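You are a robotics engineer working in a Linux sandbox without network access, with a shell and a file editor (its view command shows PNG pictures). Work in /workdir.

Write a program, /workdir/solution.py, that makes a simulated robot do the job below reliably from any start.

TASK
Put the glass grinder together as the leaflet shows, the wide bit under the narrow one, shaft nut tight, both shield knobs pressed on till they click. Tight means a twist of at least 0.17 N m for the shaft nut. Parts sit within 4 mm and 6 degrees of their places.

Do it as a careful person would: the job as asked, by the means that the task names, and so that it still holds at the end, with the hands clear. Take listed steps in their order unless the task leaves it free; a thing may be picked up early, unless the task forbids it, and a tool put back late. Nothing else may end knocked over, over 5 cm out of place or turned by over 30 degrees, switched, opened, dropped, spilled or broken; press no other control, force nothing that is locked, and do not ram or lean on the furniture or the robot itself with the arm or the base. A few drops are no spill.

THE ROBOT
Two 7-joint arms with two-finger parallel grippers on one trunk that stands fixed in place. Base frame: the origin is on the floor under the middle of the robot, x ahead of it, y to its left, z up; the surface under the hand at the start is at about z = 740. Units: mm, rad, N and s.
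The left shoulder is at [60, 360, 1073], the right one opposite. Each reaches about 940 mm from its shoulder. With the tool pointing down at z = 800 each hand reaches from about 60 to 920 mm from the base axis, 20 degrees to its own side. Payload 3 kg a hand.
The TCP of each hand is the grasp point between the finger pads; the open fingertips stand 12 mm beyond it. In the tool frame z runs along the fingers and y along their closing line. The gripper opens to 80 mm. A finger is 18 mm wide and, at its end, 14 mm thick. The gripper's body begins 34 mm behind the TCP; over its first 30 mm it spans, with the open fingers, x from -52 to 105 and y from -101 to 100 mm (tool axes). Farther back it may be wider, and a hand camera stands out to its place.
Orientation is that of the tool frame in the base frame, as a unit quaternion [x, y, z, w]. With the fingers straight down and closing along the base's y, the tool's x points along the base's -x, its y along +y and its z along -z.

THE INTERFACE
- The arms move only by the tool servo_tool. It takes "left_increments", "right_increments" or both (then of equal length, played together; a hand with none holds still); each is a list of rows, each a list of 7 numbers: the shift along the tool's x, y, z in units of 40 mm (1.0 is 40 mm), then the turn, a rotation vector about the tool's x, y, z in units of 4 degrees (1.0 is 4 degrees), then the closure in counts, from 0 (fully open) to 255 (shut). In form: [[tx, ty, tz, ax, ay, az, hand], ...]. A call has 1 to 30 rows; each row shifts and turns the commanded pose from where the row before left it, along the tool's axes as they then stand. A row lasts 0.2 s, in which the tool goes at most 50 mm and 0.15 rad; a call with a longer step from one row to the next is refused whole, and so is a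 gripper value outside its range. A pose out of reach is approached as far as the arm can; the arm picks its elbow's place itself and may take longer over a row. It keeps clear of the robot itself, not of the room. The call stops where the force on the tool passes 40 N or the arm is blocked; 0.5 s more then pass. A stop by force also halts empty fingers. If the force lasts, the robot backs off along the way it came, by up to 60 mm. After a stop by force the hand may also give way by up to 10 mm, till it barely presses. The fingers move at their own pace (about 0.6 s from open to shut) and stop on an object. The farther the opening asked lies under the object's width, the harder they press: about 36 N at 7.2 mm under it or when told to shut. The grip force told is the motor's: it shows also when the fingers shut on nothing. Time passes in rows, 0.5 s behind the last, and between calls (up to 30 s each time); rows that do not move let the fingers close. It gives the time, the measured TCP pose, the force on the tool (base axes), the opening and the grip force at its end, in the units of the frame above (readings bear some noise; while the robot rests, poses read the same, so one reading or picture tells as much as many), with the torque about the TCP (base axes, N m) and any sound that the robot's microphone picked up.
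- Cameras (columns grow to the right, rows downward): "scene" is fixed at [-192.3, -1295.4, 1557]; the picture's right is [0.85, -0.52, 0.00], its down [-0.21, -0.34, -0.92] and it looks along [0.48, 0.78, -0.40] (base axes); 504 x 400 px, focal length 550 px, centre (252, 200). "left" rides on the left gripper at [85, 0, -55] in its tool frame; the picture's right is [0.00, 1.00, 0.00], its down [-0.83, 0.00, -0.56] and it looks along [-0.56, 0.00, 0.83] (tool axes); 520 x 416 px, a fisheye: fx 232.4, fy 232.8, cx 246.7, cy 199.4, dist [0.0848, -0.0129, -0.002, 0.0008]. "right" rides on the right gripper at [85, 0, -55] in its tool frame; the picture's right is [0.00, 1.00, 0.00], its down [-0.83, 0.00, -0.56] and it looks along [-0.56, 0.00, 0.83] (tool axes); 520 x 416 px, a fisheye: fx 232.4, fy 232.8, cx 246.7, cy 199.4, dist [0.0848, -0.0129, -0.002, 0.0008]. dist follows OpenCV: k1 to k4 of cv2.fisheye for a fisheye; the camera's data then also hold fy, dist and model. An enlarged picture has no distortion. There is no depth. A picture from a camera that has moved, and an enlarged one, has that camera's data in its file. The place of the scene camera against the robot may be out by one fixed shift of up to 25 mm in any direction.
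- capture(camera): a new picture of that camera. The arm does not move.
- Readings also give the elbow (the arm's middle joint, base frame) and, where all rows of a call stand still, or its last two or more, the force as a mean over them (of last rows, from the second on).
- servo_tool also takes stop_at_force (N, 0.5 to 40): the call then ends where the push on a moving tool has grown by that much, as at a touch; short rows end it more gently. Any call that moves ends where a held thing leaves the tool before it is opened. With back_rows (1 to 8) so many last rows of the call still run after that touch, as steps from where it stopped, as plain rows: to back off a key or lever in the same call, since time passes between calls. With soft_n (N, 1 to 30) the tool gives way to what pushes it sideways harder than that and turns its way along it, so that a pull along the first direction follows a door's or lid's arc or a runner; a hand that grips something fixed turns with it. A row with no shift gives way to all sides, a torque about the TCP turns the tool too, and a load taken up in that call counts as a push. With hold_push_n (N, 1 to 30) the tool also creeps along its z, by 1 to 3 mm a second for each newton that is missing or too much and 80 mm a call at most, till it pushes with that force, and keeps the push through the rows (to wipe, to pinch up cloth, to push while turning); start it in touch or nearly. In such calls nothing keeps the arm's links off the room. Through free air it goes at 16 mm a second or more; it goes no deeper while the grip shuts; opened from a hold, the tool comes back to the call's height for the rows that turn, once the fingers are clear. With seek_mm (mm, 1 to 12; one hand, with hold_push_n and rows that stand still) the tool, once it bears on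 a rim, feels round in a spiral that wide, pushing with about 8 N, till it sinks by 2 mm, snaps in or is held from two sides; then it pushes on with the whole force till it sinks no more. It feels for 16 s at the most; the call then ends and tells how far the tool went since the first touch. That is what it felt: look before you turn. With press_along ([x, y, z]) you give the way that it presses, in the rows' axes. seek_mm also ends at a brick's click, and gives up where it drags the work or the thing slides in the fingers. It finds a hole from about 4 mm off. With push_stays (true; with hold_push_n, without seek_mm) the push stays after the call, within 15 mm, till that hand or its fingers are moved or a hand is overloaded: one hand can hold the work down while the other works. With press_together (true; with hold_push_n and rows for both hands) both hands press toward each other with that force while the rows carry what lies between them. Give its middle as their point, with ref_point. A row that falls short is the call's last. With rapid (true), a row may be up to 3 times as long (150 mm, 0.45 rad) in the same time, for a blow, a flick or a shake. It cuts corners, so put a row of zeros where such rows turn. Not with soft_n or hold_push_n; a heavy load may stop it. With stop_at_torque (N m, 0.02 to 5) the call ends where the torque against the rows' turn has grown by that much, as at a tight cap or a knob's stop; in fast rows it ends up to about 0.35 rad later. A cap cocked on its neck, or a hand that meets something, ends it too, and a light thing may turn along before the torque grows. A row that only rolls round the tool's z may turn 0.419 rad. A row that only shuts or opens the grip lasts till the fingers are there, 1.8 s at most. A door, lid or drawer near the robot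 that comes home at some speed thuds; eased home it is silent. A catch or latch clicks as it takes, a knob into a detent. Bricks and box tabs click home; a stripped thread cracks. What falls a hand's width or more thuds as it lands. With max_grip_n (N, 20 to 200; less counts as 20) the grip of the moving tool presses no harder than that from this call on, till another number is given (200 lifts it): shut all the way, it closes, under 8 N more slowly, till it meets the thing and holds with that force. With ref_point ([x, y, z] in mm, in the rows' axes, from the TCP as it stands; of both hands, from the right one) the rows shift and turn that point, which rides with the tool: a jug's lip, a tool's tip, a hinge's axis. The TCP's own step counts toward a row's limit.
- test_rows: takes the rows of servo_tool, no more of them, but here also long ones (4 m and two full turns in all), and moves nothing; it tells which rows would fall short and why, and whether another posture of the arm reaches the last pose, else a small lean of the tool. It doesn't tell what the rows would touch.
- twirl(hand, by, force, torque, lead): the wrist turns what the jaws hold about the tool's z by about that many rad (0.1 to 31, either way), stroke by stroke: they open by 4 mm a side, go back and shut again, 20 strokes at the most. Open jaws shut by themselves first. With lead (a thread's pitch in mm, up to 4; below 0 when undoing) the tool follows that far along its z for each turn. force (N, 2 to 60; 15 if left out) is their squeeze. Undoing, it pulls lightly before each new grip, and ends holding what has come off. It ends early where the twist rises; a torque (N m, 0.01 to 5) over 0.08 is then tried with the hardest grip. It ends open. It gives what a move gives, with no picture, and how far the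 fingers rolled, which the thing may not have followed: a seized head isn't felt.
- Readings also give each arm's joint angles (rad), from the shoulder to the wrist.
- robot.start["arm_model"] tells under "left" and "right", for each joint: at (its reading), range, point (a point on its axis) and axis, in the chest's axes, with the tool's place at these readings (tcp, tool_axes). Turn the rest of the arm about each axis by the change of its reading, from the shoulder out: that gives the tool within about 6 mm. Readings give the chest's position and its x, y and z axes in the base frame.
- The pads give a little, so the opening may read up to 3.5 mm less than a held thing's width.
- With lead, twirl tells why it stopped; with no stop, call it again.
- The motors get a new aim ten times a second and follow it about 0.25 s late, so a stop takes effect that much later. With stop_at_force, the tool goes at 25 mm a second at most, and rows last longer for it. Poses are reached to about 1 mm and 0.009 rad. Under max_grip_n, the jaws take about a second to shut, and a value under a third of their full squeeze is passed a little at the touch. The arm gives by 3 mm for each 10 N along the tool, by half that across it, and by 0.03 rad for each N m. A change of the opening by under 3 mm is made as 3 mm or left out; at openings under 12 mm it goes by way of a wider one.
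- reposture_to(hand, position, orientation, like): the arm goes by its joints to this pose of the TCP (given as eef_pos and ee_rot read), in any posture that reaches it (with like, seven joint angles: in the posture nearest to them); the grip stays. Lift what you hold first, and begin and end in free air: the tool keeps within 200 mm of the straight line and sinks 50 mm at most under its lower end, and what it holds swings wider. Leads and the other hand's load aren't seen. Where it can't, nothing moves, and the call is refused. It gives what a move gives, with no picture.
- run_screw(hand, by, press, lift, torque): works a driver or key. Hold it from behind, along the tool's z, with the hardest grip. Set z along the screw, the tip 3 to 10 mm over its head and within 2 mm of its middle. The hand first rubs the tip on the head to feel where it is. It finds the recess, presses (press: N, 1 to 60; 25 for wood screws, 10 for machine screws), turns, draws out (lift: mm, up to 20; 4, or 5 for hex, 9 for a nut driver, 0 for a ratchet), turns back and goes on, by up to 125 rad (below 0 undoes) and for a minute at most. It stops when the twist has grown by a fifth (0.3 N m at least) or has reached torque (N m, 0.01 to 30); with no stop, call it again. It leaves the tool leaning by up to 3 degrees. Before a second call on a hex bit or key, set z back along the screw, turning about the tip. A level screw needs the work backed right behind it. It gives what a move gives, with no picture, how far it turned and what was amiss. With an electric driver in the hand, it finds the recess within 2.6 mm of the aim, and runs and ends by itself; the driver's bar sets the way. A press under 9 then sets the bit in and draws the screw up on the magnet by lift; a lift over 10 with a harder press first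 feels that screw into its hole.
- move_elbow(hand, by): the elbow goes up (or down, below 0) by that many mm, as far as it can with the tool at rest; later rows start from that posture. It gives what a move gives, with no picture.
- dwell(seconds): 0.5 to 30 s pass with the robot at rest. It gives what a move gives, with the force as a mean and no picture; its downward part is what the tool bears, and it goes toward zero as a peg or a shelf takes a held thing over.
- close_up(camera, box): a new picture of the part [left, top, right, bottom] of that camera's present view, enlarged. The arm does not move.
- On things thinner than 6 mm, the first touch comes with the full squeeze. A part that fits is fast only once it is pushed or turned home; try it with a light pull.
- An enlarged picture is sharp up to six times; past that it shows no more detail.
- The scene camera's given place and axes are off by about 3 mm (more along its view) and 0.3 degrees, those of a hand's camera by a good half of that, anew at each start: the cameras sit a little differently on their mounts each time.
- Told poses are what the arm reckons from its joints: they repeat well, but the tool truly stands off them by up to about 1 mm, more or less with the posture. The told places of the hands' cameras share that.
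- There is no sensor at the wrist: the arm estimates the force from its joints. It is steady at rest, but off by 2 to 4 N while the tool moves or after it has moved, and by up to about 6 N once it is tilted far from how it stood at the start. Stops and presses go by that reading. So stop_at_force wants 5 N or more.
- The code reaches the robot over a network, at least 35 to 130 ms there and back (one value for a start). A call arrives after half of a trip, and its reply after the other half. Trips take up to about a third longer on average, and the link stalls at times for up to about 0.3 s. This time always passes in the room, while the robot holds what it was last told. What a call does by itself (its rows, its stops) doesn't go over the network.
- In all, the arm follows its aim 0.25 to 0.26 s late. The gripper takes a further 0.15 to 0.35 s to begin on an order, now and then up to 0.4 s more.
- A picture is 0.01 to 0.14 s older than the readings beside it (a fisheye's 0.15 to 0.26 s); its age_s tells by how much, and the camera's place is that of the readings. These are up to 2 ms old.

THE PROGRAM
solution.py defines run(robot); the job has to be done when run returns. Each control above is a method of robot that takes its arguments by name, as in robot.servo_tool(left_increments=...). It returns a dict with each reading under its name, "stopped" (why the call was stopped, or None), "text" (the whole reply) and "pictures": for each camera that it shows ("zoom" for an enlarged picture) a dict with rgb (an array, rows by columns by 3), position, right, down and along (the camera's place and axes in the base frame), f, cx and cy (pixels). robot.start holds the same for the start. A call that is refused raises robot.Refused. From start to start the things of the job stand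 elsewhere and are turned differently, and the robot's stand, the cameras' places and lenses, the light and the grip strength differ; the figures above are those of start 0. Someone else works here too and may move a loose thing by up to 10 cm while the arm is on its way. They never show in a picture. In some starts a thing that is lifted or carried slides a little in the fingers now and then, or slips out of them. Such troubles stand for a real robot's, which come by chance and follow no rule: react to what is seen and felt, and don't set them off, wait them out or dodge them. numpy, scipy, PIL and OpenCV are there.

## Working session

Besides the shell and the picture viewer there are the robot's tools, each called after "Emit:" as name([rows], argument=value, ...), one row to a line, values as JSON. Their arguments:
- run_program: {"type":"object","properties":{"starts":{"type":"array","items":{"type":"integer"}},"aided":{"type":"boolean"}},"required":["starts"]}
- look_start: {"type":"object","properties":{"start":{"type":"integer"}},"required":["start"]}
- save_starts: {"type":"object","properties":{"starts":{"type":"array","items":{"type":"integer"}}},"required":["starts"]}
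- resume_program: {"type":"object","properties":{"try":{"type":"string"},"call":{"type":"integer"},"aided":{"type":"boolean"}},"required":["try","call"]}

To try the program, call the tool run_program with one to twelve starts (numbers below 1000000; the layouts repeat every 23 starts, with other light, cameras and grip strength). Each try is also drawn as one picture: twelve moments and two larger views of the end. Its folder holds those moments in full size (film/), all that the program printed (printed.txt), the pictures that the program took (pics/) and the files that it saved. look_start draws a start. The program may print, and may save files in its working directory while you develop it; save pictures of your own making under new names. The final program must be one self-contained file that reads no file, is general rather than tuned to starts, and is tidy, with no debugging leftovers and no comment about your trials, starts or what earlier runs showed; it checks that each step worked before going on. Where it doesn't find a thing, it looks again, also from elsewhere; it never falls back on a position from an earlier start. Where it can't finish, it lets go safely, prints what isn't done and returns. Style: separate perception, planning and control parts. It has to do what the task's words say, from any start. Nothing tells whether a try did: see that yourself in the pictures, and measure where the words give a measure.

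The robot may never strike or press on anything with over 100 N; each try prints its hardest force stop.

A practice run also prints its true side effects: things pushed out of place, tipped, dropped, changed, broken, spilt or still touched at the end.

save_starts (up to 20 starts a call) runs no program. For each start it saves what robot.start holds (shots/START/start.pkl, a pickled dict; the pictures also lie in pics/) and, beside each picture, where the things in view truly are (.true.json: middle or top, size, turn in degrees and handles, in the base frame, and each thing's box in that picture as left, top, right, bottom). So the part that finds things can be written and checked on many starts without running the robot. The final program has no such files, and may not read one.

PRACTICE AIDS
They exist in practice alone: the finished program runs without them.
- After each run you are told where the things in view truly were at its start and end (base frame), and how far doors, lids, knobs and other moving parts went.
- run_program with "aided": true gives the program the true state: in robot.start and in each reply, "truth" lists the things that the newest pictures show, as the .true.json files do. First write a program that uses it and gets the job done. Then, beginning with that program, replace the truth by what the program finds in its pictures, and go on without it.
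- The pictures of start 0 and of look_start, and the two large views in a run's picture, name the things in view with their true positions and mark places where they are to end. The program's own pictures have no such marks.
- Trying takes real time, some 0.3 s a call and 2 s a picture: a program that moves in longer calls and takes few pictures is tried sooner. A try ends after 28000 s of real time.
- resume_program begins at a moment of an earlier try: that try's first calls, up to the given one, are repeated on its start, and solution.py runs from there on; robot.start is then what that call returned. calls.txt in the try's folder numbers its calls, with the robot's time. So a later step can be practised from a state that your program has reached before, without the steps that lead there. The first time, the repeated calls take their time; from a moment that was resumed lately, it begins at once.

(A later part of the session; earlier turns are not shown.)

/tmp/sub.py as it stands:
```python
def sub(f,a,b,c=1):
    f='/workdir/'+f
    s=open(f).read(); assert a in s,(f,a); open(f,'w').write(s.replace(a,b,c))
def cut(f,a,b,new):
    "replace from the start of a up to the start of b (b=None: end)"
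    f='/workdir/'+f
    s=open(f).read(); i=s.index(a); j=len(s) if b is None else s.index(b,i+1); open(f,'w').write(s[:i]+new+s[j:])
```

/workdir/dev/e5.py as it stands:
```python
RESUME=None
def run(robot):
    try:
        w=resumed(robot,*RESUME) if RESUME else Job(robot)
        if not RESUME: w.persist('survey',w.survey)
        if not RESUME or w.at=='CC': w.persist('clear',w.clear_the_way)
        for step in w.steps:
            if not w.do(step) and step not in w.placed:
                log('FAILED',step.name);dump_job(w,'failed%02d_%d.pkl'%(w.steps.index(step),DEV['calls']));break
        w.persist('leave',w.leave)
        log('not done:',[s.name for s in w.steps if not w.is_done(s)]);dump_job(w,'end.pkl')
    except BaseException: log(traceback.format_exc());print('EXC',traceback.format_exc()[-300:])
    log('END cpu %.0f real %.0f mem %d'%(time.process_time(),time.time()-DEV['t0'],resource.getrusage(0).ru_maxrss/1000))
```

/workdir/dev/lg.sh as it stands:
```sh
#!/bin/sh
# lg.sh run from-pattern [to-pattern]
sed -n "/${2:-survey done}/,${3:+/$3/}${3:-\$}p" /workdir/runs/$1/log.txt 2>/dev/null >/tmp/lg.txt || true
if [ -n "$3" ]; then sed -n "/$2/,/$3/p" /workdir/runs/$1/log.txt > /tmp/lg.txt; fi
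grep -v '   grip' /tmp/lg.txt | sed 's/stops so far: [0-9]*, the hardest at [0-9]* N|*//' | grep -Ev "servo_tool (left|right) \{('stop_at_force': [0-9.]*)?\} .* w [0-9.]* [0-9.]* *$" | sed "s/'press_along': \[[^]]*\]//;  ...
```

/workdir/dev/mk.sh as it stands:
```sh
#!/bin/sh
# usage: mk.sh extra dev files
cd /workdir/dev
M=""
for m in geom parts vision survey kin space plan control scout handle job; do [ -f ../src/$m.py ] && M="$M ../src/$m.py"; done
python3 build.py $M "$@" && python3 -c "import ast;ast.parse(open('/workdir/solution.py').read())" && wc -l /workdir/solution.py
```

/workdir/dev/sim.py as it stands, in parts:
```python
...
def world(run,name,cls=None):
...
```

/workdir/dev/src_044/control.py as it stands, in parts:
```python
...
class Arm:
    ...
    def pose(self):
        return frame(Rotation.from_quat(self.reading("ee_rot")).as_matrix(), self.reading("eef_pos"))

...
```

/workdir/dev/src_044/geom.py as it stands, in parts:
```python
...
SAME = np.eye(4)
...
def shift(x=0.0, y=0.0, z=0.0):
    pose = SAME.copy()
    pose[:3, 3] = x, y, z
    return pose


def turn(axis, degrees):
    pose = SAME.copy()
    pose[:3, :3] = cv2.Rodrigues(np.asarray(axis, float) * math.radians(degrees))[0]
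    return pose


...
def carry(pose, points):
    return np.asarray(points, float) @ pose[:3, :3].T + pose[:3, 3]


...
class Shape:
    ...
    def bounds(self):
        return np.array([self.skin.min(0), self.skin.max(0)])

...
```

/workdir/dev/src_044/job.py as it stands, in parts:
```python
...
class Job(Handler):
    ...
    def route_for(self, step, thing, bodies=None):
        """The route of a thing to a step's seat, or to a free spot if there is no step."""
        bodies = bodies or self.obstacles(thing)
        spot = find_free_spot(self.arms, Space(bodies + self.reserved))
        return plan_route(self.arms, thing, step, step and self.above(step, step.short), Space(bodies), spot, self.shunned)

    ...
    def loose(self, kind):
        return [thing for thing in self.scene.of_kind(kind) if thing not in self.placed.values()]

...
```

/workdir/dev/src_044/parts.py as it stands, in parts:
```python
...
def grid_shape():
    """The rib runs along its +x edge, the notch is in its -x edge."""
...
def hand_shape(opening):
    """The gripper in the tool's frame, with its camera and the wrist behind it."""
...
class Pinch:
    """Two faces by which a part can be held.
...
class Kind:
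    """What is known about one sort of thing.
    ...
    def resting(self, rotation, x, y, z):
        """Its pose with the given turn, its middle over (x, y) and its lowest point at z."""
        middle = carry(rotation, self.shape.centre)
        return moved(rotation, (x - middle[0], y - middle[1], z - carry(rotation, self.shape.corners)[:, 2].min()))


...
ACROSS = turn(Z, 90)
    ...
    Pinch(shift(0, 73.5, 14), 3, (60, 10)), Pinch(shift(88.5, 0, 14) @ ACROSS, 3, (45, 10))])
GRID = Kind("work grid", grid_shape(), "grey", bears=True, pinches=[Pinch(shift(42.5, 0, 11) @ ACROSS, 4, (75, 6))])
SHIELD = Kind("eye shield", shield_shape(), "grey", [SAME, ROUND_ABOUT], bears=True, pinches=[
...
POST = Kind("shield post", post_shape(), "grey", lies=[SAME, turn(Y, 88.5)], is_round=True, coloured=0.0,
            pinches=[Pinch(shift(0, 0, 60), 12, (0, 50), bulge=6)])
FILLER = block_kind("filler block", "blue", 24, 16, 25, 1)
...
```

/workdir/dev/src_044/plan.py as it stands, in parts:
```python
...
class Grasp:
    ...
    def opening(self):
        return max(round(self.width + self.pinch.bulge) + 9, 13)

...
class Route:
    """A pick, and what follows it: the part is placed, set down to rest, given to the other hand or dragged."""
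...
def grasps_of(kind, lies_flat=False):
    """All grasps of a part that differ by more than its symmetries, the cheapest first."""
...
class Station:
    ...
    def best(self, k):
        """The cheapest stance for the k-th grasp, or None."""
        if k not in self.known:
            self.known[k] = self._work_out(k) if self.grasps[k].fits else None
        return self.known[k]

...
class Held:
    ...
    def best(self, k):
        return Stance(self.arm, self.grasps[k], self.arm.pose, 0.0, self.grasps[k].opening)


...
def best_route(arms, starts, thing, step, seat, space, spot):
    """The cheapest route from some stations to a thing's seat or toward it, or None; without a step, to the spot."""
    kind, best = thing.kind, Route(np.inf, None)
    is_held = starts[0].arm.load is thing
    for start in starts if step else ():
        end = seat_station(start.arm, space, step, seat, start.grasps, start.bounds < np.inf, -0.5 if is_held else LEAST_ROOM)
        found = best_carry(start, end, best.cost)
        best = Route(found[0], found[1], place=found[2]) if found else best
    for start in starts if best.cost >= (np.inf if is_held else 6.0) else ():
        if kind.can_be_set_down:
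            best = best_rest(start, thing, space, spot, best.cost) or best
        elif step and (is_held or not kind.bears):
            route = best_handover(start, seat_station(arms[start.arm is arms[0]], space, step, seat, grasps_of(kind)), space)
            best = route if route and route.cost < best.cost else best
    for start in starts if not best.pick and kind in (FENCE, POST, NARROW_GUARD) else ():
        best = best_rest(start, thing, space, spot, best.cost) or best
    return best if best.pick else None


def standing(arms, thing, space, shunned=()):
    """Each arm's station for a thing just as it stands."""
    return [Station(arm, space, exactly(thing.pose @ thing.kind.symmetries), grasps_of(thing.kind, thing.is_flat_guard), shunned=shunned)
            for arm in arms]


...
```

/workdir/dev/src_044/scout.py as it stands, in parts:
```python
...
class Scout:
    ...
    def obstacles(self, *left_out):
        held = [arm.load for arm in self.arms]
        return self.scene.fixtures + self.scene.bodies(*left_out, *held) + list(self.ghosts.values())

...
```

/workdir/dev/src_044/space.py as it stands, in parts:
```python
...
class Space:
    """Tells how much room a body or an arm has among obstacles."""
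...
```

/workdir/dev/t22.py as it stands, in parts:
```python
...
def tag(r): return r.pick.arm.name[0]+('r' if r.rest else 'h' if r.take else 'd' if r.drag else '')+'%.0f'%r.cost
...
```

View /tmp/m.png

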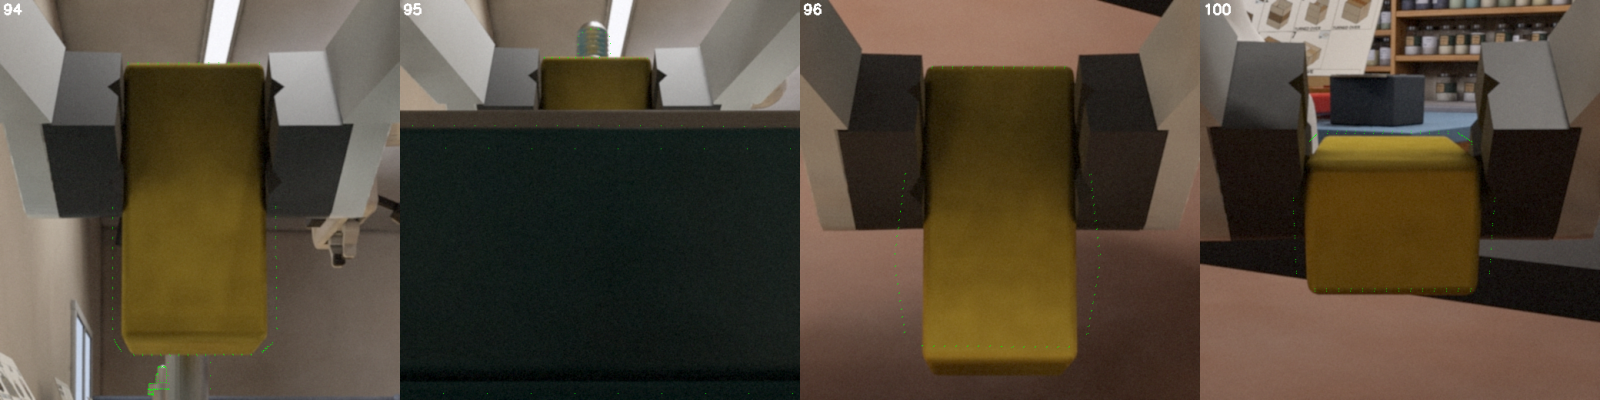

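```bash
cd /workdir; cat src/space.py; sed -n 1,139p src/kin.py | grep -n "def \|cost" 
```

```text
from kin import *

# ======================================================================
# PLANNING: free space, paths and viewpoints
# ======================================================================

LINK_RADIUS = 60.0
LINK = Shape(15.0).turned([(0, -50), (LINK_RADIUS, -50), (LINK_RADIUS, 50), (0, 50)], weight=0)
FULL_STRETCH = 712.0
CRUISING = 50.0
CHANCE = np.random.default_rng(0)


def parking_pose(arm):
    return tool_pose((390, 530 * arm.side, 1100))


def arm_bodies(arm, tool, joints, opening):
    return [(hand_shape(round(opening)), tool)] + [(LINK, shift(*ball)) for ball in arm.kinematics.links(joints)]


class Space:
    """Tells how much room a body or an arm has among obstacles."""

    def __init__(self, bodies):
        self.bodies = list(bodies)
        self.middles, self.halves = np.stack([shape.extent(pose) for shape, pose in self.bodies], 1)

    def above_table(self):
        return Space(itertools.compress(self.bodies, self.middles[:, 2] > TABLE))

    def nearby(self, middle, half, margin):
        """The obstacles that may lie within a margin of an upright box, the nearest first."""
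        gaps = (abs(self.middles - middle) - self.halves - half).max(1)
        return [self.bodies[k] for k in np.argsort(gaps)[:(gaps < margin).sum()]]

    def room(self, shape, pose, cap, least=-np.inf):
        """The gap to the nearest obstacle, up to cap; it gives up once that is under least."""
        for body in self.nearby(*shape.extent(pose), cap):
            cap = clearance(shape, pose, *body, cap)
            if cap < least:
                break
        return cap

    def lets_pass(self, shape, poses, margin):
        return all(self.room(shape, pose, margin, margin) >= margin for pose in poses)

    def distance(self, points, cap):
        bodies = self.nearby((points.max(0) + points.min(0)) / 2, np.ptp(points, axis=0) / 2, cap)
        distances = (shape.distance(carry(inverse(pose), points), cap) for shape, pose in bodies)
        return functools.reduce(np.minimum, distances, np.full(len(points), cap))

    def heights(self):
        return height_map(self.bodies)

    def is_under(self, shape, poses):
        """A quick, rough test for many poses of a body: do the obstacles stay below it?"""
        left = np.arange(len(poses))
        for stride in (97, 23, 5):
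            points, kept = shape.skin[::stride].T, [left[:0]]
            for batch in np.array_split(left, len(left) * points.size // 300000 + 1):
                x, y, z = (poses[batch, :3, :3] @ points + poses[batch, :3, 3:]).swapaxes(0, 1)
                kept.append(batch[(self.heights.take(map_cells(x, y), mode="clip") < z).all(1)])
            left = np.concatenate(kept)
        return np.isin(np.arange(len(poses)), left)

    def link_room(self, arm, joints):
        return self.distance(arm.kinematics.links(joints), 2 * LINK_RADIUS).min() - LINK_RADIUS


def reach_cost(arm, tools):
    """A first price for poses of the hand by their lean, a low camera and the arm's stretch; infinite out of reach."""
    lean = np.degrees(np.arccos(np.clip(-tools[..., 2, 2], -1, 1)))
    stretch = arm.kinematics.stretch(tools)
    cost = (lean / 45) ** 2 + 2.5 * np.minimum(tools[..., 2, 0], 0) ** 2 + np.maximum(0, (stretch - FULL_STRETCH + 50) / 50) ** 2
    return np.where((stretch < FULL_STRETCH) & (lean < 100), cost, np.inf)


def joint_cost(spare):
    return np.where(spare > 0.12, 2 * np.maximum(0, 1 - spare / 0.6) ** 2, np.inf)


def withdrawn(arm, pose, offset):
    """A pose of the hand shifted, and drawn toward the shoulder where that would take it out of reach."""
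    most = max(FULL_STRETCH - 12, arm.kinematics.stretch(pose))
    inward = unit((arm.kinematics.shoulder - pose[:3, 3]) * (1, 1, 0))
    pose = moved(pose, offset)
    return moved(pose, inward * max(0.0, 1.1 * (arm.kinematics.stretch(pose) - most)))


def climb(arm, pose, height):
    """Poses from a given one up to a height."""
    rise = max(height - pose[2, 3], 0.5)
    return [withdrawn(arm, pose, Z * part) for part in np.linspace(0, rise, math.ceil((rise - 1) / 20) + 1)]


def cargo(arm):
    """The shapes of a hand and of its load, each with its pose in the tool's frame."""
    return [(hand_shape(round(arm.opening)), SAME)] + ([(arm.load.kind.shape, arm.hold)] if arm.load else [])


def find_path(arm, target, space):
    """A way for a hand and its load: the legs of poses up and across, and the one down to the target; or None."""
    start, shapes, ((goal,), _) = arm.pose, cargo(arm), arm.kinematics.solve([target])
    corners = np.vstack([carry(own, shape.corners) for shape, own in shapes])

    def is_free(poses, margin, at_ends=np.inf):
        for pose in poses[len(poses) // 2::-1] + poses[len(poses) // 2 + 1:]:
            least = min(margin, at_ends + min(length((pose - end)[:2, 3]) for end in (start, target)) / 6)
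            if any(space.room(shape, pose @ own, least, least) < least for shape, own in shapes):
                return False
        return True

    def is_high(poses):
        return all(carry(pose, corners)[:, 2].min() > TABLE + CRUISING for pose in poses)

    def is_in_reach(poses):
        postures, spare = arm.kinematics.track(arm.joints, poses)
        is_wrist_flipped = abs(postures[-1][6] - goal[6]) > 1.9 and not is_short
        return spare > 0.03 and not is_wrist_flipped and all(space.link_room(arm, joints) > 0 for joints in postures[1::2])

    is_short = gap(start, target)[0] < 40 and gap(start, target)[1] < 15
    lowest = min(start[2, 3], target[2, 3])
    middle = np.array([520.0, 250.0 * arm.side, 1050.0])
    detours = [[]] + [[tool_pose(middle, yaw * arm.side)] for yaw in (-60, -130, 10)]
    for at_ends, detour, rise in [*itertools.product([22], detours, (0, 25, 55, 90, 130, 180, 240, 310)),
                                  *itertools.product([4], detours, (180, 130, 90, 240, 55, 25, 0))]:
        up, down = climb(arm, start, lowest + rise), climb(arm, target, lowest + rise)[::-1]
        stops, up, down = [up[-1], *detour, down[0]], up[1:], down[1:]
        for long_ways in itertools.product((False, True), repeat=len(stops) - 1):
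            across = [sweep(a, b, long_way) for a, b, long_way in zip(stops, stops[1:], long_ways)]
            way = sum(across, [])
            if ((is_free(way, 2) if is_short else is_high(way) and is_free(stops[:1] + way, 22, at_ends))
                    and is_free(up[1:] + down[:-1], 0) and is_in_reach(up[1::2] + way + down[::-2][::-1])):
                return [up, *across], down
    return None


def find_swing(arm, space):
    """Postures through which an arm can go by its joints to its parking pose; none if there is no such way."""
    kinematics = arm.kinematics
    (goal,), _ = kinematics.solve([parking_pose(arm)])
    least = min(space.room(shape, arm.pose @ own, 30.0) for shape, own in cargo(arm)) - 2

    def is_free(joints, margin):
        (pose,), _, _ = kinematics.forward(joints[None])
        return (pose[0, 3] > 280 and kinematics.spare(joints) > 0 and space.link_room(arm, joints) > 0
                and all(space.lets_pass(shape, [pose @ own], margin) for shape, own in cargo(arm)))

    for spread in np.linspace(0.1, 0.8, 300):
        via = arm.joints + CHANCE.uniform(0.1, 0.6) * (goal - arm.joints) + spread * CHANCE.normal(size=7)
        legs = [np.linspace(a, b, 4 * math.ceil(abs(b - a).max() / 0.3) + 1)[1:] for a, b in ((arm.joints, via), (via, goal))]
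        if all(is_free(joints, min(40, least + 4 * k)) for k, joints in enumerate(np.vstack(legs))):
            return list(np.vstack(legs)[3::4])
    return []


def edge_on(pose, centre):
    """Eyes round a point that lie in the plane of a pose's x and z."""
    return list(centre + 200 * ring(8)[:, :2] @ pose[:3, [0, 2]].T)


def find_viewpoint(arms, centre, radius, space, blockers, earlier):
    """An arm and a pose from which its camera sees a ball well, and from another side than the earlier eyes."""
    probes = centre + np.vstack([ring(6) * radius * 0.5, Z * 0])
    options = []
    for arm in arms:
        for farther, lean, yaw in itertools.product((1.0, 1.4, 2.0), (-22, 0, 18), range(0, 360, 20)):
            tool = tool_pose((0, 0, 0), yaw, lean)
            camera = tool @ arm.camera.mount
            eye = centre - camera[:3, 2] * (165 + 1.1 * radius) * farther
            tool = moved(tool, eye - camera[:3, 3])
            alike = sum(max(0.0, 1 - angle_between(eye - centre, other - centre) / 55) ** 2 for other in earlier)
            distance, angle = gap(arm.pose, tool)
            cost = reach_cost(arm, tool) + 1.5 * (farther - 1) + 8 * alike + distance / 700 + angle / 300
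            options.append((float(cost), arm, tool, eye))
    best = (np.inf, None, None)
    for cost, arm, tool, eye in sorted(options, key=lambda option: option[0]):
        if cost >= best[0]:
            break
        hidden = np.zeros(len(probes), bool)
        for shape, pose in blockers:
            hidden |= shape.hides(carry(inverse(pose), probes), carry(inverse(pose), eye))
        cost += 8 * hidden.mean()
        if cost >= best[0] or space.room(hand_shape(round(arm.opening)), tool, 28, 27) < 27:
            continue
        (joints,), (spare,) = arm.kinematics.solve([tool])
        cost += joint_cost(spare)
        if cost < best[0] and space.link_room(arm, joints) > 15:
            best = (cost, arm, tool)
    return best[1:]
10:def tool_pose(position, yaw=0.0, lean=0.0):
15:def lean_and_yaw(pose):
26:    def __init__(self, start, hand):
40:    def forward(self, joints):
57:    def _converge(self, targets, joints, rounds, pull):
75:    def stretch(self, tools):
81:    def links(self, joints):
87:    def spare(self, joints):
92:    def solve(self, targets):
106:    def track(self, joints, path):
119:def straight(a, b, step=40.0, swing=7.0):
126:def sweep(a, b, long_way, step=40.0, swing=7.0):
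```

```bash
cd /workdir; cat > /tmp/ed.py <<'E'
from sub import *
sub('src/parts.py','(0, 50), bulge=6)','(0, 50), bulge=12)')
sub('src/parts.py','''GRID = Kind("work grid", grid_shape(), "grey", bears=True, pinches=[Pinch(shift(42.5, 0, 11) @ ACROSS, 4, (75, 6))])''',
'''GRID = Kind("work grid", grid_shape(), "grey", lies=[SAME, turn(Y, 188)], bears=True, pinches=[
    Pinch(shift(42.5, 0, 11) @ ACROSS, 4, (75, 6)), Pinch(shift(8, 0, 2.5) @ ACROSS, 73, (20, 2.5), 9.0)])''')
sub('src/plan.py','return max(round(self.width + self.pinch.bulge) + 9, 13)','return min(max(round(self.width + self.pinch.bulge) + 9, 13), 80)')
sub('src/plan.py','''        best = Route(found[0], found[1], place=found[2]) if found else best
''','''        best = Route(found[0], found[1], place=found[2]) if found else best
    best.cost *= 1 + kind.is_soft
''')
sub('src/plan.py','elif step and (is_held or not kind.bears):','elif step and (is_held or not kind.bears or thing.pose[2, 2] < 0):')
E
python3 /tmp/ed.py; cd dev; cat t34.py; cat res.sh; cat sim.py; ls ../runs/044_start5/*.pkl | grep -v '/v' | tr '\n' ' '
```

```text
# t34.py stepindex nsamples layouts... : can the planner seat a part from random fallen poses?
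from t22 import *
import random
def fallen_pose(w,kind,spot,rng):
    lies=[k for k in range(len(kind.lies))]
    flat=[l for l in kind.lies if np.ptp(carry(l,kind.shape.corners)[:,2])<46]
    lie=flat[rng.integers(len(flat))]
    k2=replace(kind,lies=[turn(Z,0)@lie]);ps=list(resting_poses(w.scene,k2,np.array([*spot[:2],750.]),0.1,0.5 if kind.shape.radius<30 else 2.0))
    ps=[moved(p,o[np.argmin(np.hypot(o[:,0],o[:,1]))]) for p,o in ps]
    ps=[ps[k] for k in rng.permutation(len(ps))[:6]]
    p=min(ps,key=lambda p:carry(p,kind.shape.centre)[2]+rng.uniform(0,10))
    for k in range(8):
        if sunk(w.scene,kind,p)>0.3: p=moved(p,Z*0.7)
    return p
def setup(lay,si,seed):
    rng=np.random.default_rng(seed);w=world('s%d'%lay,'scene.pkl',Job)[0]
    for a in w.arms: pass
    for step in w.steps[:si]:
        th=w.loose(step.kind)
        if th: th[0].pose=w.seat_of(step);w.placed[step]=th[0]
    step=w.steps[si];th=w.loose(step.kind)[0];w.scene.things.remove(th)
    for _ in range(30):
        spot=th.centre+(w.housing.centre-th.centre)*rng.uniform(0,0.8)**1.5+rng.normal(0,25,3)
        p=fallen_pose(w,step.kind,spot,rng)
        if sunk(w.scene,step.kind,p)<0.5 and carry(p,step.kind.shape.centre)[2]<860: break
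    th.pose=p;w.scene.things.append(th);return w,step,th
if __name__=='__main__':
    si=int(sys.argv[1]);out=[]
    for lay in map(int,sys.argv[3:]):
        for n in range(int(sys.argv[2])):
            w,step,th=setup(lay,si,lay*100+n);t=time.time();tags=[];c=th.centre;up=max(abs((th.pose@inverse(l))[:3,:3]@Z@Z) for l in th.kind.lies);up=max(abs(th.pose[2,:3]))
            for k in range(5):
                r=w.route_for(step,th)
                if not r:
                    room=plan_room(w.arms,th,w.slidable(),w.scene)
                    if not room or k==4: tags.append('NONE');break
                    tags.append('%s%s%d'%(room[0][0].kind.name,room[1][:2].round().astype(int).tolist(),len(room[2])))
                    for t_ in room[0]: t_.pose=moved(t_.pose,room[1])
                    for t_ in room[2]: w.scene.things.remove(t_)
                    continue
                tags.append(tag(r))
                if r.rest: th.pose=settled(th.kind,r.rest.part)
                elif r.drag: th.pose=r.drag.part
                else: break
            else: tags.append('NONE')
            out.append('%d.%d(%.0f,%.0f,z%.0f,t%.0f):%s%s'%(lay,n,c[0],c[1],c[2]-740,angle_of(up),'>'.join(tags),'(%.0fs)'%(time.time()-t) if time.time()-t>10 else ''))
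    print(step.name,'ok %d/%d'%(sum('NONE' not in o for o in out),len(out)),' '.join(out))
#!/bin/sh
# usage: res.sh run stateprefix  -> builds solution.py that resumes there, prints call number
cd /workdir/dev
f=$(basename $(ls ../runs/$1/state$2_*.pkl | head -1))
sed "s|^RESUME=None|RESUME=('/workdir/runs/$1','$f')|" ${3:-e5.py} > /tmp/e_res.py
./mk.sh log.py /tmp/e_res.py; echo $f
# offline worlds from dumped states
from d2 import *
import time
class FakeRobot:
    class Refused(Exception): pass
    def __init__(s,run,readings=None):
        st=pickle.load(open(f'/workdir/runs/{run}/start.pkl','rb'));st['pictures']=pickle.load(open('/workdir/shots/0/start.pkl','rb'))['pictures']
        if readings: st.update(readings)
        s.start=st
def walls(scene,high):
    far,left=scene.high=np.array(high)
    for xs, ys, zs in (((far, far + 200), (-1500, left + 200), (0, 2500)), ((-500, far), (left, left + 200), (0, 2500)),((240, far), (-1500, left), (TABLE - 200, TABLE))):
        scene.fixtures.append((Shape(400).box(xs, ys, zs, weight=0), SAME))
def world(run,name,cls=None):
    d=pickle.load(open(f'/workdir/runs/{run}/{name}','rb'))
    w=(cls or Scout)(FakeRobot(run,d.get('readings')))
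    for k,T in d['things']: w.scene.add(KN[k],T)
    walls(w.scene,d['high'])
    for t in w.scene.of_kind(LEAFLET): w.scene.fixtures.append(leaflet_stand(t))
    for a,m in zip(w.arms,d['mounts']): a.camera.mount=m
    for a,l in zip(w.arms,d.get('loads',[None,None])):
        if l: a.load,a.hold=w.scene.things[l[0]],l[1]
    return w,d
../runs/044_start5/end.pkl ../runs/044_start5/failed08_958.pkl ../runs/044_start5/scene.pkl ../runs/044_start5/start.pkl ../runs/044_start5/state00_369.pkl ../runs/044_start5/state01_414.pkl ../runs/044_start5/state02_478.pkl ../runs/044_start5/state03_563.pkl ../runs/044_start5/state04_606.pkl ../runs/044_start5/state05_693.pkl ../runs/044_start5/state06_738.pkl ../runs/044_start5/state07_818.pkl ../runs/044_start5/state08_872.pkl ../runs/044_start5/state09_958.pkl ../runs/044_start5/state10_1118.pkl ../runs/044_start5/state11_1163.pkl ../runs/044_start5/state12_1249.pkl ../runs/044_start5/state13_1437.pkl ../runs/044_start5/state14_1489.pkl ../runs/044_start5/state15_1549.pkl ../runs/044_start5/state16_1596.pkl ../runs/044_start5/state17_1666.pkl ../runs/044_start5/stateCC_241.pkl 
```

```bash
cd /workdir/dev; nproc; ./mk.sh log.py e5.py; cat > /tmp/t50.py <<'E'
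from t22 import *
w,d=world('044_start5','failed08_958.pkl',Job)
for s,t in d['placed']: w.placed[w.steps[s]]=w.scene.things[t]
th=w.loose(GRID)[0];print(th.centre,th.pose[2,2])
t=time.time();r=w.route_for(w.steps[8],th);print(r and (tag(r),r.cost,r.pick.tool[:3,3],r.pick.grasp.pose[:3,3]),time.time()-t)
E
cp /tmp/t50.py .; python3 t50.py; (python3 t34.py 7 3 0 1 2 3 4 5 & python3 t34.py 8 3 6 7 8 9 10 11 & wait)
```

```text
2
3308 /workdir/solution.pyTraceback (most recent call last):
  File "/workdir/dev/t50.py", line 4, in <module>
    th=w.loose(GRID)[0];print(th.centre,th.pose[2,2])
       ~~~~~~~~~~~~~^^^
IndexError: list index out of range
Traceback (most recent call last):
  File "/workdir/dev/t34.py", line 31, in <module>
    w,step,th=setup(lay,si,lay*100+n);t=time.time();tags=[];c=th.centre;up=max(abs((th.pose@inverse(l))[:3,:3]@Z@Z) for l in th.kind.lies);up=max(abs(th.pose[2,:3]))
              ~~~~~^^^^^^^^^^^^^^^^^^
  File "/workdir/dev/t34.py", line 16, in setup
    rng=np.random.default_rng(seed);w=world('s%d'%lay,'scene.pkl',Job)[0]
                                      ~~~~~^^^^^^^^^^^^^^^^^^^^^^^^^^^
  File "/workdir/dev/sim.py", line 15, in world
    d=pickle.load(open(f'/workdir/runs/{run}/{name}','rb'))
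                  ~~~~^^^^^^^^^^^^^^^^^^^^^^^^^^^^^^^^^^^^
FileNotFoundError: [Errno 2] No such file or directory: '/workdir/runs/s6/scene.pkl'
Traceback (most recent call last):
  File "/workdir/dev/t34.py", line 31, in <module>
    w,step,th=setup(lay,si,lay*100+n);t=time.time();tags=[];c=th.centre;up=max(abs((th.pose@inverse(l))[:3,:3]@Z@Z) for l in th.kind.lies);up=max(abs(th.pose[2,:3]))
              ~~~~~^^^^^^^^^^^^^^^^^^
  File "/workdir/dev/t34.py", line 16, in setup
    rng=np.random.default_rng(seed);w=world('s%d'%lay,'scene.pkl',Job)[0]
                                      ~~~~~^^^^^^^^^^^^^^^^^^^^^^^^^^^
  File "/workdir/dev/sim.py", line 15, in world
    d=pickle.load(open(f'/workdir/runs/{run}/{name}','rb'))
                  ~~~~^^^^^^^^^^^^^^^^^^^^^^^^^^^^^^^^^^^^
FileNotFoundError: [Errno 2] No such file or directory: '/workdir/runs/s0/scene.pkl'
```

```bash
cd /workdir/dev; ls -d ../runs/s*/scene.pkl | tr '\n' ' ' | sed 's|../runs/||g; s|/scene.pkl||g'; echo; W=150 ./lg.sh 044_start5 state08 state09 | head -30
```

```text
[166 c872 t1596] ===== work grid state08_872.pkl cpu 112 real 1424
[166 c872 t1596] route work grid [889. 374. 751.] ('1.9', 'left', '[845. 345. 764.] yaw -21 lean 15', 'direct [733. 168. 855.] yaw 178 lean 15') 0.4s
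[167 c876 t1602] near work grid [888.8 373.7 749.9] yaw -111.0 tilt 0.1 err [-0.2 -0.3 1.9] d [-0.1 0.1 -1.2 -0.1 -0.2 -0.1] s 0.94 [166]
[168 c887 t1616] held work grid d(tool) [0.5 -0. 0.6 0.3 -0.2 0. ] err [-0.6 -0.1 0.9] [167]
[168 c887 t1616] route work grid [888. 374. 796.] ('0.5', 'left', '[845. 345. 809.] yaw -21 lean 15', 'direct [733. 168. 856.] yaw 178 lean 15')
[168 c888 t1621] INJECTED DROP work grid [872.43 309.2 1035.5 ]
[168 c892 t1626] MISHAP the work grid is not in the fingers
[170 c900 t1640] examine work grid [883.7 376.1 757.7] yaw 18.9 tilt 4.8 err [-1.3 -0.9 14.7] score 0.60 4.3s
[170 c900 t1640] route work grid [884. 376. 758.] ('21.2', 'left', '[872. 404. 772.] yaw -176 lean 25', 'drag [722. 401. 772.] yaw -176 lean 25') 0.3s
[171 c904 t1650] near work grid [882.9 376.4 755.3] yaw 18.9 tilt 5.7 err [-2.1 -0.6 12.3] d [-0.8 0.2 -2.4 0.6 -0.8 -0. ] s 0.53 [170]
[171 c907 t1660] left {push: 10.0, } [724.9, 401.7, 765.1] F [2.5, 2.0, 9.6] w 25.2 0.1 
[173 c915 t1674] examine work grid [740. 374.5 745.3] yaw 20.0 tilt 172.0 err [1. -0.5 2.3] score 0.71 3.2s
[173 c915 t1674] route work grid [740. 374. 745.] None 0.2s
[173 c915 t1674] route work grid [740. 374. 745.] None
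[173 c915 t1674] room for work grid None 0.4s
[173 c915 t1674] MISHAP no hand can get at the work grid
[175 c922 t1688] examine work grid [739. 375.4 746.6] yaw 20.2 tilt 173.8 err [0. 0.4 3.6] score 0.71 3.2s
[175 c922 t1688] route work grid [739. 375. 747.] None
[175 c922 t1688] route work grid [739. 375. 747.] None
[175 c922 t1688] room for work grid None 0.2s
[175 c922 t1688] MISHAP no hand can get at the work grid
[177 c929 t1701] examine work grid [738.9 375.5 746.5] yaw 20.1 tilt 173.7 err [-0.1 0.5 3.5] score 0.71 3.1s
[177 c929 t1701] route work grid [739. 376. 747.] None
[177 c929 t1701] route work grid [739. 376. 747.] None
[177 c929 t1701] room for work grid None 0.2s
[177 c929 t1701] MISHAP no hand can get at the work grid
[179 c936 t1715] examine work grid [739.2 375.4 746.2] yaw 20.1 tilt 173.5 err [0.2 0.4 3.2] score 0.70 3.0s
[179 c936 t1715] route work grid [739. 375. 746.] None
[179 c936 t1715] route work grid [739. 375. 746.] None
[179 c936 t1715] room for work grid None 0.2sls: cannot access '../runs/s*/scene.pkl': No such file or directory
```

```bash
cd /workdir; ls runs | tr '\n' ' '; echo; ls -la runs/s3 runs/s7 | head; df -h /workdir | tail -1
```

```text
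003_start0 004_start0 005_start0 006_start0 007_start0 008_start0 009_start0 010_start0 010_start1 010_start10 010_start11 010_start2 010_start3 010_start4 010_start5 010_start6 010_start7 010_start8 010_start9 011_start0 011_start5 012_start0 012_start1 012_start13 012_start15 012_start2 012_start3 012_start7 012_start8 013_start0 014_start0 015_start0 016_start0 017_start0 018_start0 019_start0 020_start0 021_start0 022_start0 023_start0 024_start0 025_start0 026_start0 027_start0 028_start0 029_start0 030_start12 030_start16 030_start4 031_start1 031_start12 031_start16 031_start2 031_start3 031_start4 032_start0 032_start1 032_start10 032_start11 032_start2 032_start3 032_start5 032_start6 032_start7 032_start8 032_start9 033_start10 034_start0 034_start4 034_start7 035_start4 036_start11 036_start12 036_start13 036_start14 036_start15 036_start16 036_start17 036_start18 036_start19 036_start2 036_start20 036_start9 037_start0 037_start1 037_start10 037_start21 037_start22 037_start3 037_start4 037_start5 037_start6 037_start7 037_start8 038_start0 038_start10 038_start12 038_start17 038_start21 038_start4 039_start0 039_start1 039_start10 039_start17 039_start4 039_start5 039_start6 039_start9 040_start0 040_start16 040_start17 040_start18 040_start2 040_start4 040_start6 040_start9 041_start16 041_start2 041_start9 042_start11 042_start13 042_start14 042_start15 042_start18 042_start3 042_start7 042_start8 043_start18 044_start1 044_start10 044_start12 044_start19 044_start20 044_start21 044_start22 044_start5 
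/dev/vda        252G  9.3G   72G  12% /
## context 9
e10.py = dev runner with injected drops (STEPS, DROPS, RANDOM_DROPS), goes on after failed steps. 041: tip grasp of flat narrow guard works (table and board).
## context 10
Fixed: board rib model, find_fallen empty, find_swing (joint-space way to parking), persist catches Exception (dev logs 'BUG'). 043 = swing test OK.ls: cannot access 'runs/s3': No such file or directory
ls: cannot access 'runs/s7': No such file or directory
```

```bash
cd /workdir/runs; for i in $(seq 0 22); do d=$(ls -d 0[34][0-9]_start$i | while read r; do [ -f $r/scene.pkl ] && echo $r; done | grep -v '^03[0-5]' | tail -1); [ -n "$d" ] && ln -sfn $d s$i; echo -n "$i:$d "; done; echo; cd ../dev; cat > t50.py <<'E'
from t22 import *
w,d=world('044_start5','state08_872.pkl',Job)
for s,t in d['placed']: w.placed[w.steps[s]]=w.scene.things[t]
th=w.loose(GRID)[0]
for x,y in ((740,374),(883,376)):
  th.pose=GRID.resting(turn(Z,20+180)@GRID.lies[1],x,y,740)
  t=time.time();r=w.route_for(w.steps[8],th);print(r and (tag(r),r.cost,r.pick.tool[:3,3],r.pick.grasp.pose[:3,3]),time.time()-t)
E
python3 t50.py; (python3 t34.py 7 3 0 1 2 3 4 5 & python3 t34.py 8 3 6 7 8 9 10 11 & wait)
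```

```text
0:040_start0 1:044_start1 2:041_start2 3:042_start3 4:040_start4 5:044_start5 6:040_start6 7:042_start7 8:042_start8 9:041_start9 10:044_start10 11:042_start11 12:044_start12 13:042_start13 14:036_start14 15:042_start15 16:041_start16 17:040_start17 18:042_start18 19:044_start19 20:044_start20 21:044_start21 22:044_start22 
('ld20', np.float64(20.245475717148082), array([735.94, 377.31, 767.88]), array([  0.83,  -4.5 , -16.73])) 1.2933142185211182
('ld21', np.float64(21.21936453958627), array([859.44, 402.14, 770.24]), array([ -9.25, -32.63, -20.53])) 0.35680556297302246
work grid ok 11/18 6.0(891,477,z8,t0):l2 6.1(713,350,z8,t0):l1 6.2(877,452,z3,t8):ld22>ld20>ld21>rd22>rd20>NONE 7.0(906,459,z3,t8):ld23>ld20>ld20>ld22>rd21>NONE 7.1(764,323,z69,t36):ld20>lh15 7.2(899,489,z3,t8):ld22>ld20>ld21>ld22>rd21>NONE 8.0(893,413,z3,t8):ld22>ld20>ld20>rd22>rd20>NONE 8.1(911,496,z8,t0):l3 8.2(911,415,z8,t0):l3 9.0(865,632,z8,t0):l2 9.1(872,622,z8,t0):l2 9.2(878,613,z8,t0):l2 10.0(857,412,z3,t8):ld21>ld20>ld21>rd20>rd20>NONE 10.1(846,315,z57,t41):l2 10.2(855,443,z3,t8):ld21>ld20>ld21>rd20>rd20>NONE 11.0(924,519,z8,t0):ld23>l2 11.1(716,357,z3,t8):ld20>ld21>rd22>rd20>rd20>NONE 11.2(871,459,z8,t0):l3
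work grid ok 15/18 0.0(806,336,z39,t24):l1 0.1(760,347,z8,t0):l3 0.2(743,362,z8,t0):l2 1.0(749,323,z8,t0):ld20>l2 1.1(723,292,z46,t35):ld20>lh17 1.2(739,332,z8,t0):ld20>l2 2.0(681,415,z40,t42):lh21 2.1(709,508,z8,t0):l1 2.2(689,464,z8,t0):l1 3.0(704,292,z101,t9):lh16 3.1(699,421,z3,t8):ld20>ld21>rd22>rd20>rd20>NONE 3.2(746,484,z3,t8):ld20>ld20>ld22>rd21>rd20>NONE 4.0(824,556,z8,t0):l2 4.1(813,418,z14,t2):ld21>lh18 4.2(852,417,z8,t0):l1 5.0(808,278,z8,t0):l2 5.1(826,264,z36,t41):l3 5.2(880,351,z8,t0):ld22>housing[-24, 19]0>housing[-24, 19]0>housing[-24, 19]0>NONE(53s)
```

```bash
cd /workdir/dev; cat >> t50.py <<'E'
th.pose=GRID.resting(turn(Z,20+180)@GRID.lies[1],600,0,740)
for t_ in list(w.scene.things):
    if t_.kind.can_be_set_down and t_ not in w.placed.values(): w.scene.things.remove(t_)
sp=Space(w.obstacles(th))
gs=grasps_of(GRID);P=GRID.pinches[1]
ks=[k for k,g in enumerate(gs) if g.pinch is P and g.pose[2,2]>0.99]
print(len(gs),len(ks))
st=standing(w.arms,th,sp)[0]
for k in ks:
    g=gs[k]
    if abs(g.pose[1,3])<1: print(g.pose[:3,3],round(g.cost,1),g.fits,st.bounds[k],(carry(th.pose@g.pose,hand_shape(80).corners)[:,2].min()-740).round(1))
E
python3 t50.py
```

```text
('ld20', np.float64(20.245475717148082), array([735.94, 377.31, 767.88]), array([  0.83,  -4.5 , -16.73])) 1.286959171295166
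('ld21', np.float64(21.21936453958627), array([859.44, 402.14, 770.24]), array([ -9.25, -32.63, -20.53])) 0.3679680824279785
16768 322
[ 8.    0.   -4.75] 9.2 True inf -2.4
[ 8.    0.   -4.75] 9.2 True inf -2.4
[ 8.    0.   -3.33] 9.2 True inf -3.8
[ 8.    0.   -3.33] 9.2 True inf -3.8
[ 8.    0.   -1.92] 9.2 True inf -5.2
[ 8.    0.   -1.92] 9.2 True inf -5.2
[ 8.   0.  -0.5] 9.2 True inf -6.6
[ 8.   0.  -0.5] 9.2 True inf -6.6
[8.   0.   0.92] 9.2 True inf -8.0
[8.   0.   0.92] 9.2 True inf -8.0
[8.   0.   2.33] 9.2 True inf -9.4
[8.   0.   2.33] 9.2 True inf -9.4
[8.   0.   3.75] 9.2 True inf -10.8
[8.   0.   3.75] 9.2 True inf -10.8
[8.   0.   5.17] 9.3 True inf -12.2
[8.   0.   5.17] 9.3 True inf -12.2
[ 8.    0.   -6.17] 9.3 True inf -1.0
[ 8.    0.   -6.17] 9.3 True inf -1.0
[8.   0.   6.58] 9.7 True inf -13.6
[8.   0.   6.58] 9.7 True inf -13.6
[ 8.    0.   -7.58] 9.7 True inf 0.4
[ 8.    0.   -7.58] 9.7 True inf 0.4
```

```bash
cd /workdir; cat > /tmp/ed.py <<'E'
from sub import *
sub('src/parts.py','Pinch(shift(8, 0, 2.5) @ ACROSS, 73, (20, 2.5), 9.0)','Pinch(shift(8.1, 0, 7.6) @ turn(Y, 8) @ ACROSS, 74.4, (8, 2.5), 9.0)')
E
python3 /tmp/ed.py; cd dev; ./mk.sh log.py e5.py; sed -i 's/g.pose\[2,2\]>0.99\]/(th.pose@g.pose)[2,2]<-0.99]/' t50.py; python3 t50.py
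```

```text
3308 /workdir/solution.py
('ld20', np.float64(20.245475717148082), array([735.94, 377.31, 767.88]), array([  0.83,  -4.5 , -16.73])) 1.320828914642334
('ld21', np.float64(21.21936453958627), array([859.44, 402.14, 770.24]), array([ -9.25, -32.63, -20.53])) 0.35924553871154785
17136 0
```

```bash
cd /workdir/dev; cat > /tmp/q.py <<'E'
from t22 import *
P=GRID.pinches[1];print(GRID.lies[1]@P.pose); print(turn(Y,8))
T=GRID.resting(GRID.lies[1],0,0,0);print(T@P.pose)
E
cp /tmp/q.py q.py; python3 q.py
```

```text
[[-0.    0.96 -0.28 -9.08]
 [ 1.    0.    0.    0.  ]
 [ 0.   -0.28 -0.96 -6.4 ]
 [ 0.    0.    0.    1.  ]]
[[ 0.99  0.    0.14  0.  ]
 [ 0.    1.    0.    0.  ]
 [-0.14  0.    0.99  0.  ]
 [ 0.    0.    0.    1.  ]]
[[-0.    0.96 -0.28 -7.9 ]
 [ 1.    0.    0.    0.  ]
 [ 0.   -0.28 -0.96  4.8 ]
 [ 0.    0.    0.    1.  ]]
```

```bash
cd /workdir; sed -i 's/shift(8.1, 0, 7.6) @ turn(Y, 8)/shift(8.1, 0, 7.6) @ turn(Y, -8)/' src/parts.py; cd dev; ./mk.sh log.py e5.py; python3 t50.py | head -20;  (python3 t34.py 7 3 0 1 2 3 4 & python3 t34.py 8 3 6 7 8 9 10 11 & wait)
```

```text
3308 /workdir/solution.py
('lh15', np.float64(15.264786075454372), array([747.42, 376.7 , 753.47]), array([ 9.31,  0.  , -0.98])) 1.8349595069885254
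('ld21', np.float64(21.21936453958627), array([859.44, 402.14, 770.24]), array([ -9.25, -32.63, -20.53])) 0.3823866844177246
17136 326
[9.11 0.   0.42] 9.0 True inf 0.0
[9.11 0.   0.42] 9.0 True inf 0.0
[8.91 0.   1.82] 9.0 True inf -1.4
[8.91 0.   1.82] 9.0 True inf -1.4
[8.71 0.   3.23] 9.0 True inf -2.8
[8.71 0.   3.23] 9.0 True inf -2.8
[8.52 0.   4.63] 9.0 True inf -4.2
[8.52 0.   4.63] 9.0 True inf -4.2
[8.32 0.   6.03] 9.0 True inf -5.6
[8.32 0.   6.03] 9.0 True inf -5.6
[8.12 0.   7.43] 9.0 True inf -7.0
[8.12 0.   7.43] 9.0 True inf -7.0
[7.93 0.   8.84] 9.0 True inf -8.5
[7.93 0.   8.84] 9.0 True inf -8.5
[ 7.73  0.   10.24] 9.1 True inf -9.9
[ 7.73  0.   10.24] 9.1 True inf -9.9
[ 9.31  0.   -0.98] 9.1 True 0.0 1.5
work grid ok 15/15 0.0(806,336,z39,t24):l1 0.1(760,347,z8,t0):l3 0.2(743,362,z8,t0):l2 1.0(749,323,z8,t0):ld20>l2 1.1(723,292,z46,t35):lh18 1.2(739,332,z8,t0):ld20>l2 2.0(681,415,z40,t42):lh19 2.1(709,508,z8,t0):l1 2.2(689,464,z8,t0):l1 3.0(704,292,z101,t9):lh16 3.1(699,421,z3,t8):ld20>ld21>lh15 3.2(746,484,z3,t8):lh15 4.0(824,556,z8,t0):l2 4.1(813,418,z14,t2):ld21>ld20>lh20 4.2(852,417,z8,t0):l1
work grid ok 18/18 6.0(891,477,z8,t0):l2 6.1(713,350,z8,t0):l1 6.2(877,452,z3,t8):ld22>lh15 7.0(906,459,z3,t8):ld23>lh15 7.1(764,323,z69,t36):ld20>lh15 7.2(899,489,z3,t8):ld22>lh14 8.0(893,413,z3,t8):ld22>lh15 8.1(911,496,z8,t0):l3 8.2(911,415,z8,t0):l3 9.0(865,632,z8,t0):l2 9.1(872,622,z8,t0):l2 9.2(878,613,z8,t0):l2 10.0(857,412,z3,t8):lh16 10.1(846,315,z57,t41):l2 10.2(855,443,z3,t8):lh17 11.0(924,519,z8,t0):ld23>l2 11.1(716,357,z3,t8):ld20>ld21>lh15 11.2(871,459,z8,t0):l3
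```

```bash
cd /workdir/dev; cat e10.py; grep -n "1715\.\|^9[0-9][0-9] " ../runs/044_start5/calls.txt | sed -n '1,3p;55,62p' | cut -c1-150; grep state09 ../runs/044_start5/log.txt
```

```text
RESUME=None
STEPS=None
DROPS=[11]
RANDOM_DROPS=0
RNG=np.random.default_rng(int(time.time()*1000)%100000)
_follow=Arm.follow
def follow(self,legs):
    if self.load and DEV.get('drop') and sys._getframe(1).f_code.co_name=='travel':
        DEV['drop']=False;poses=sum(legs,[]);d=RNG.uniform(30,170)
        k=next((k for k,p in enumerate(poses) if length((p-self.pose)[:2,3])>d),len(poses)-1)
        _follow(self,[poses[:k+1]]);log('INJECTED DROP',self.load.kind.name,self.load.centre)
        w=self.opening;self.set_opening(min(80,w+14));self.link.call('dwell',seconds=1.0);self.set_opening(0);self.check_grip()
    _follow(self,legs)
Arm.follow=follow
def run(robot):
    try:
        w=resumed(robot,*RESUME) if RESUME else Job(robot)
        if not RESUME: w.persist('survey',w.survey)
        if STEPS is None and (not RESUME or w.at=='CC'): w.persist('clear',w.clear_the_way)
        drops=DROPS+list(RNG.choice([k for k in range(18) if k not in DROPS+[10]],RANDOM_DROPS,replace=False));log('drops',drops)
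        for k,step in enumerate(w.steps):
            if STEPS is not None and k not in STEPS: continue
            DEV['drop']=k in drops and not w.is_done(step);DEV['mish']=0;DEV['most']=7
            try: ok=w.do(step)
            except BaseException:
                log(traceback.format_exc()[-900:]);ok=False
                if time.time()-DEV['t0']>DEV.get('cap',5000): break
            DEV['mish']=0
            if not ok:
                log('FAILED',step.name);print('FAILED',k,step.name);dump_job(w,'failed%02d_%d.pkl'%(k,DEV['calls']));w.lost.clear();w.slid=[]
                if w.held(): w.persist('leave',w.leave);w.lost.clear()
        DEV['t0']+=200
        w.persist('leave',w.leave)
        log('not done:',[s.name for s in w.steps if not w.is_done(s)]);dump_job(w,'end.pkl')
    except BaseException: log(traceback.format_exc());print('EXC',traceback.format_exc()[-300:])
    log('END cpu %.0f real %.0f mem %d'%(time.process_time(),time.time()-DEV['t0'],resource.getrusage(0).ru_maxrss/1000))
900:900 1640.6 s close_up
901:901 1647.4 s servo_tool
902:902 1648.5 s servo_tool
954:954 1751.1 s close_up
955:955 1755.2 s servo_tool
956:956 1756.3 s dwell
957:957 1756.4 s close_up
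958:958 1766.0 s servo_tool
959:959 1767.3 s servo_tool
960:960 1768.5 s dwell
961:961 1768.6 s close_up
[185 c958 t1756] ===== fence state09_958.pkl cpu 142 real 1530
```

```bash
cd /workdir/dev; sed 's/^DROPS=.*/DROPS=[]/; s/^STEPS=None/STEPS=[8]/' e10.py > /tmp/e.py; ./res.sh 044_start5 09 /tmp/e.py; python3 und.py; python3 t22.py s3 s7 s14 s18 | cut -c1-300
```

```text
3331 /workdir/solution.py
state09_958.pkl
unused globals ['_mi', 'rel']
unused methods []
unknown self attrs []
s3 tray:l1 seal:l4>regrip block:rr10>r6 sponge:l2 bit:l2 bit:lr13>l5(19s) nut:l2 grid:l2 grid:l4 fence:l1 guard:r4 guard:r2 guard:rh5 post:l1 post:l1 shield:l0 knob:l1 knob:l2
s7 tray:l1 seal:l3>regrip block:rr3>l1 sponge:rr6>l1 bit:l5 bit:r4 nut:rr4>l1 grid:l2 grid:l3 fence:l1 guard:r1 guard:l2 guard:r0 post:l1 post:r1 shield:l0 knob:l2 knob:r1
s14 tray:l1 seal:l3>regrip block:lr4>l1 sponge:r1 bit:r2 bit:l1 nut:l1 grid:l1 grid:l2 fence:rh7 guard:r1 guard:r1 guard:r2 post:r1 post:l1 shield:l0 knob:r1 knob:r3
s18 tray:l1 seal:lr10>lr5>l2>regrip block:r4 sponge:rr3>l1 bit:l2 bit:r2 nut:l1 grid:l2 grid:l2 fence:lh9 guard:r4 guard:rh5 guard:r1 post:l1 post:r1 shield:l0 knob:r3 knob:r2
```

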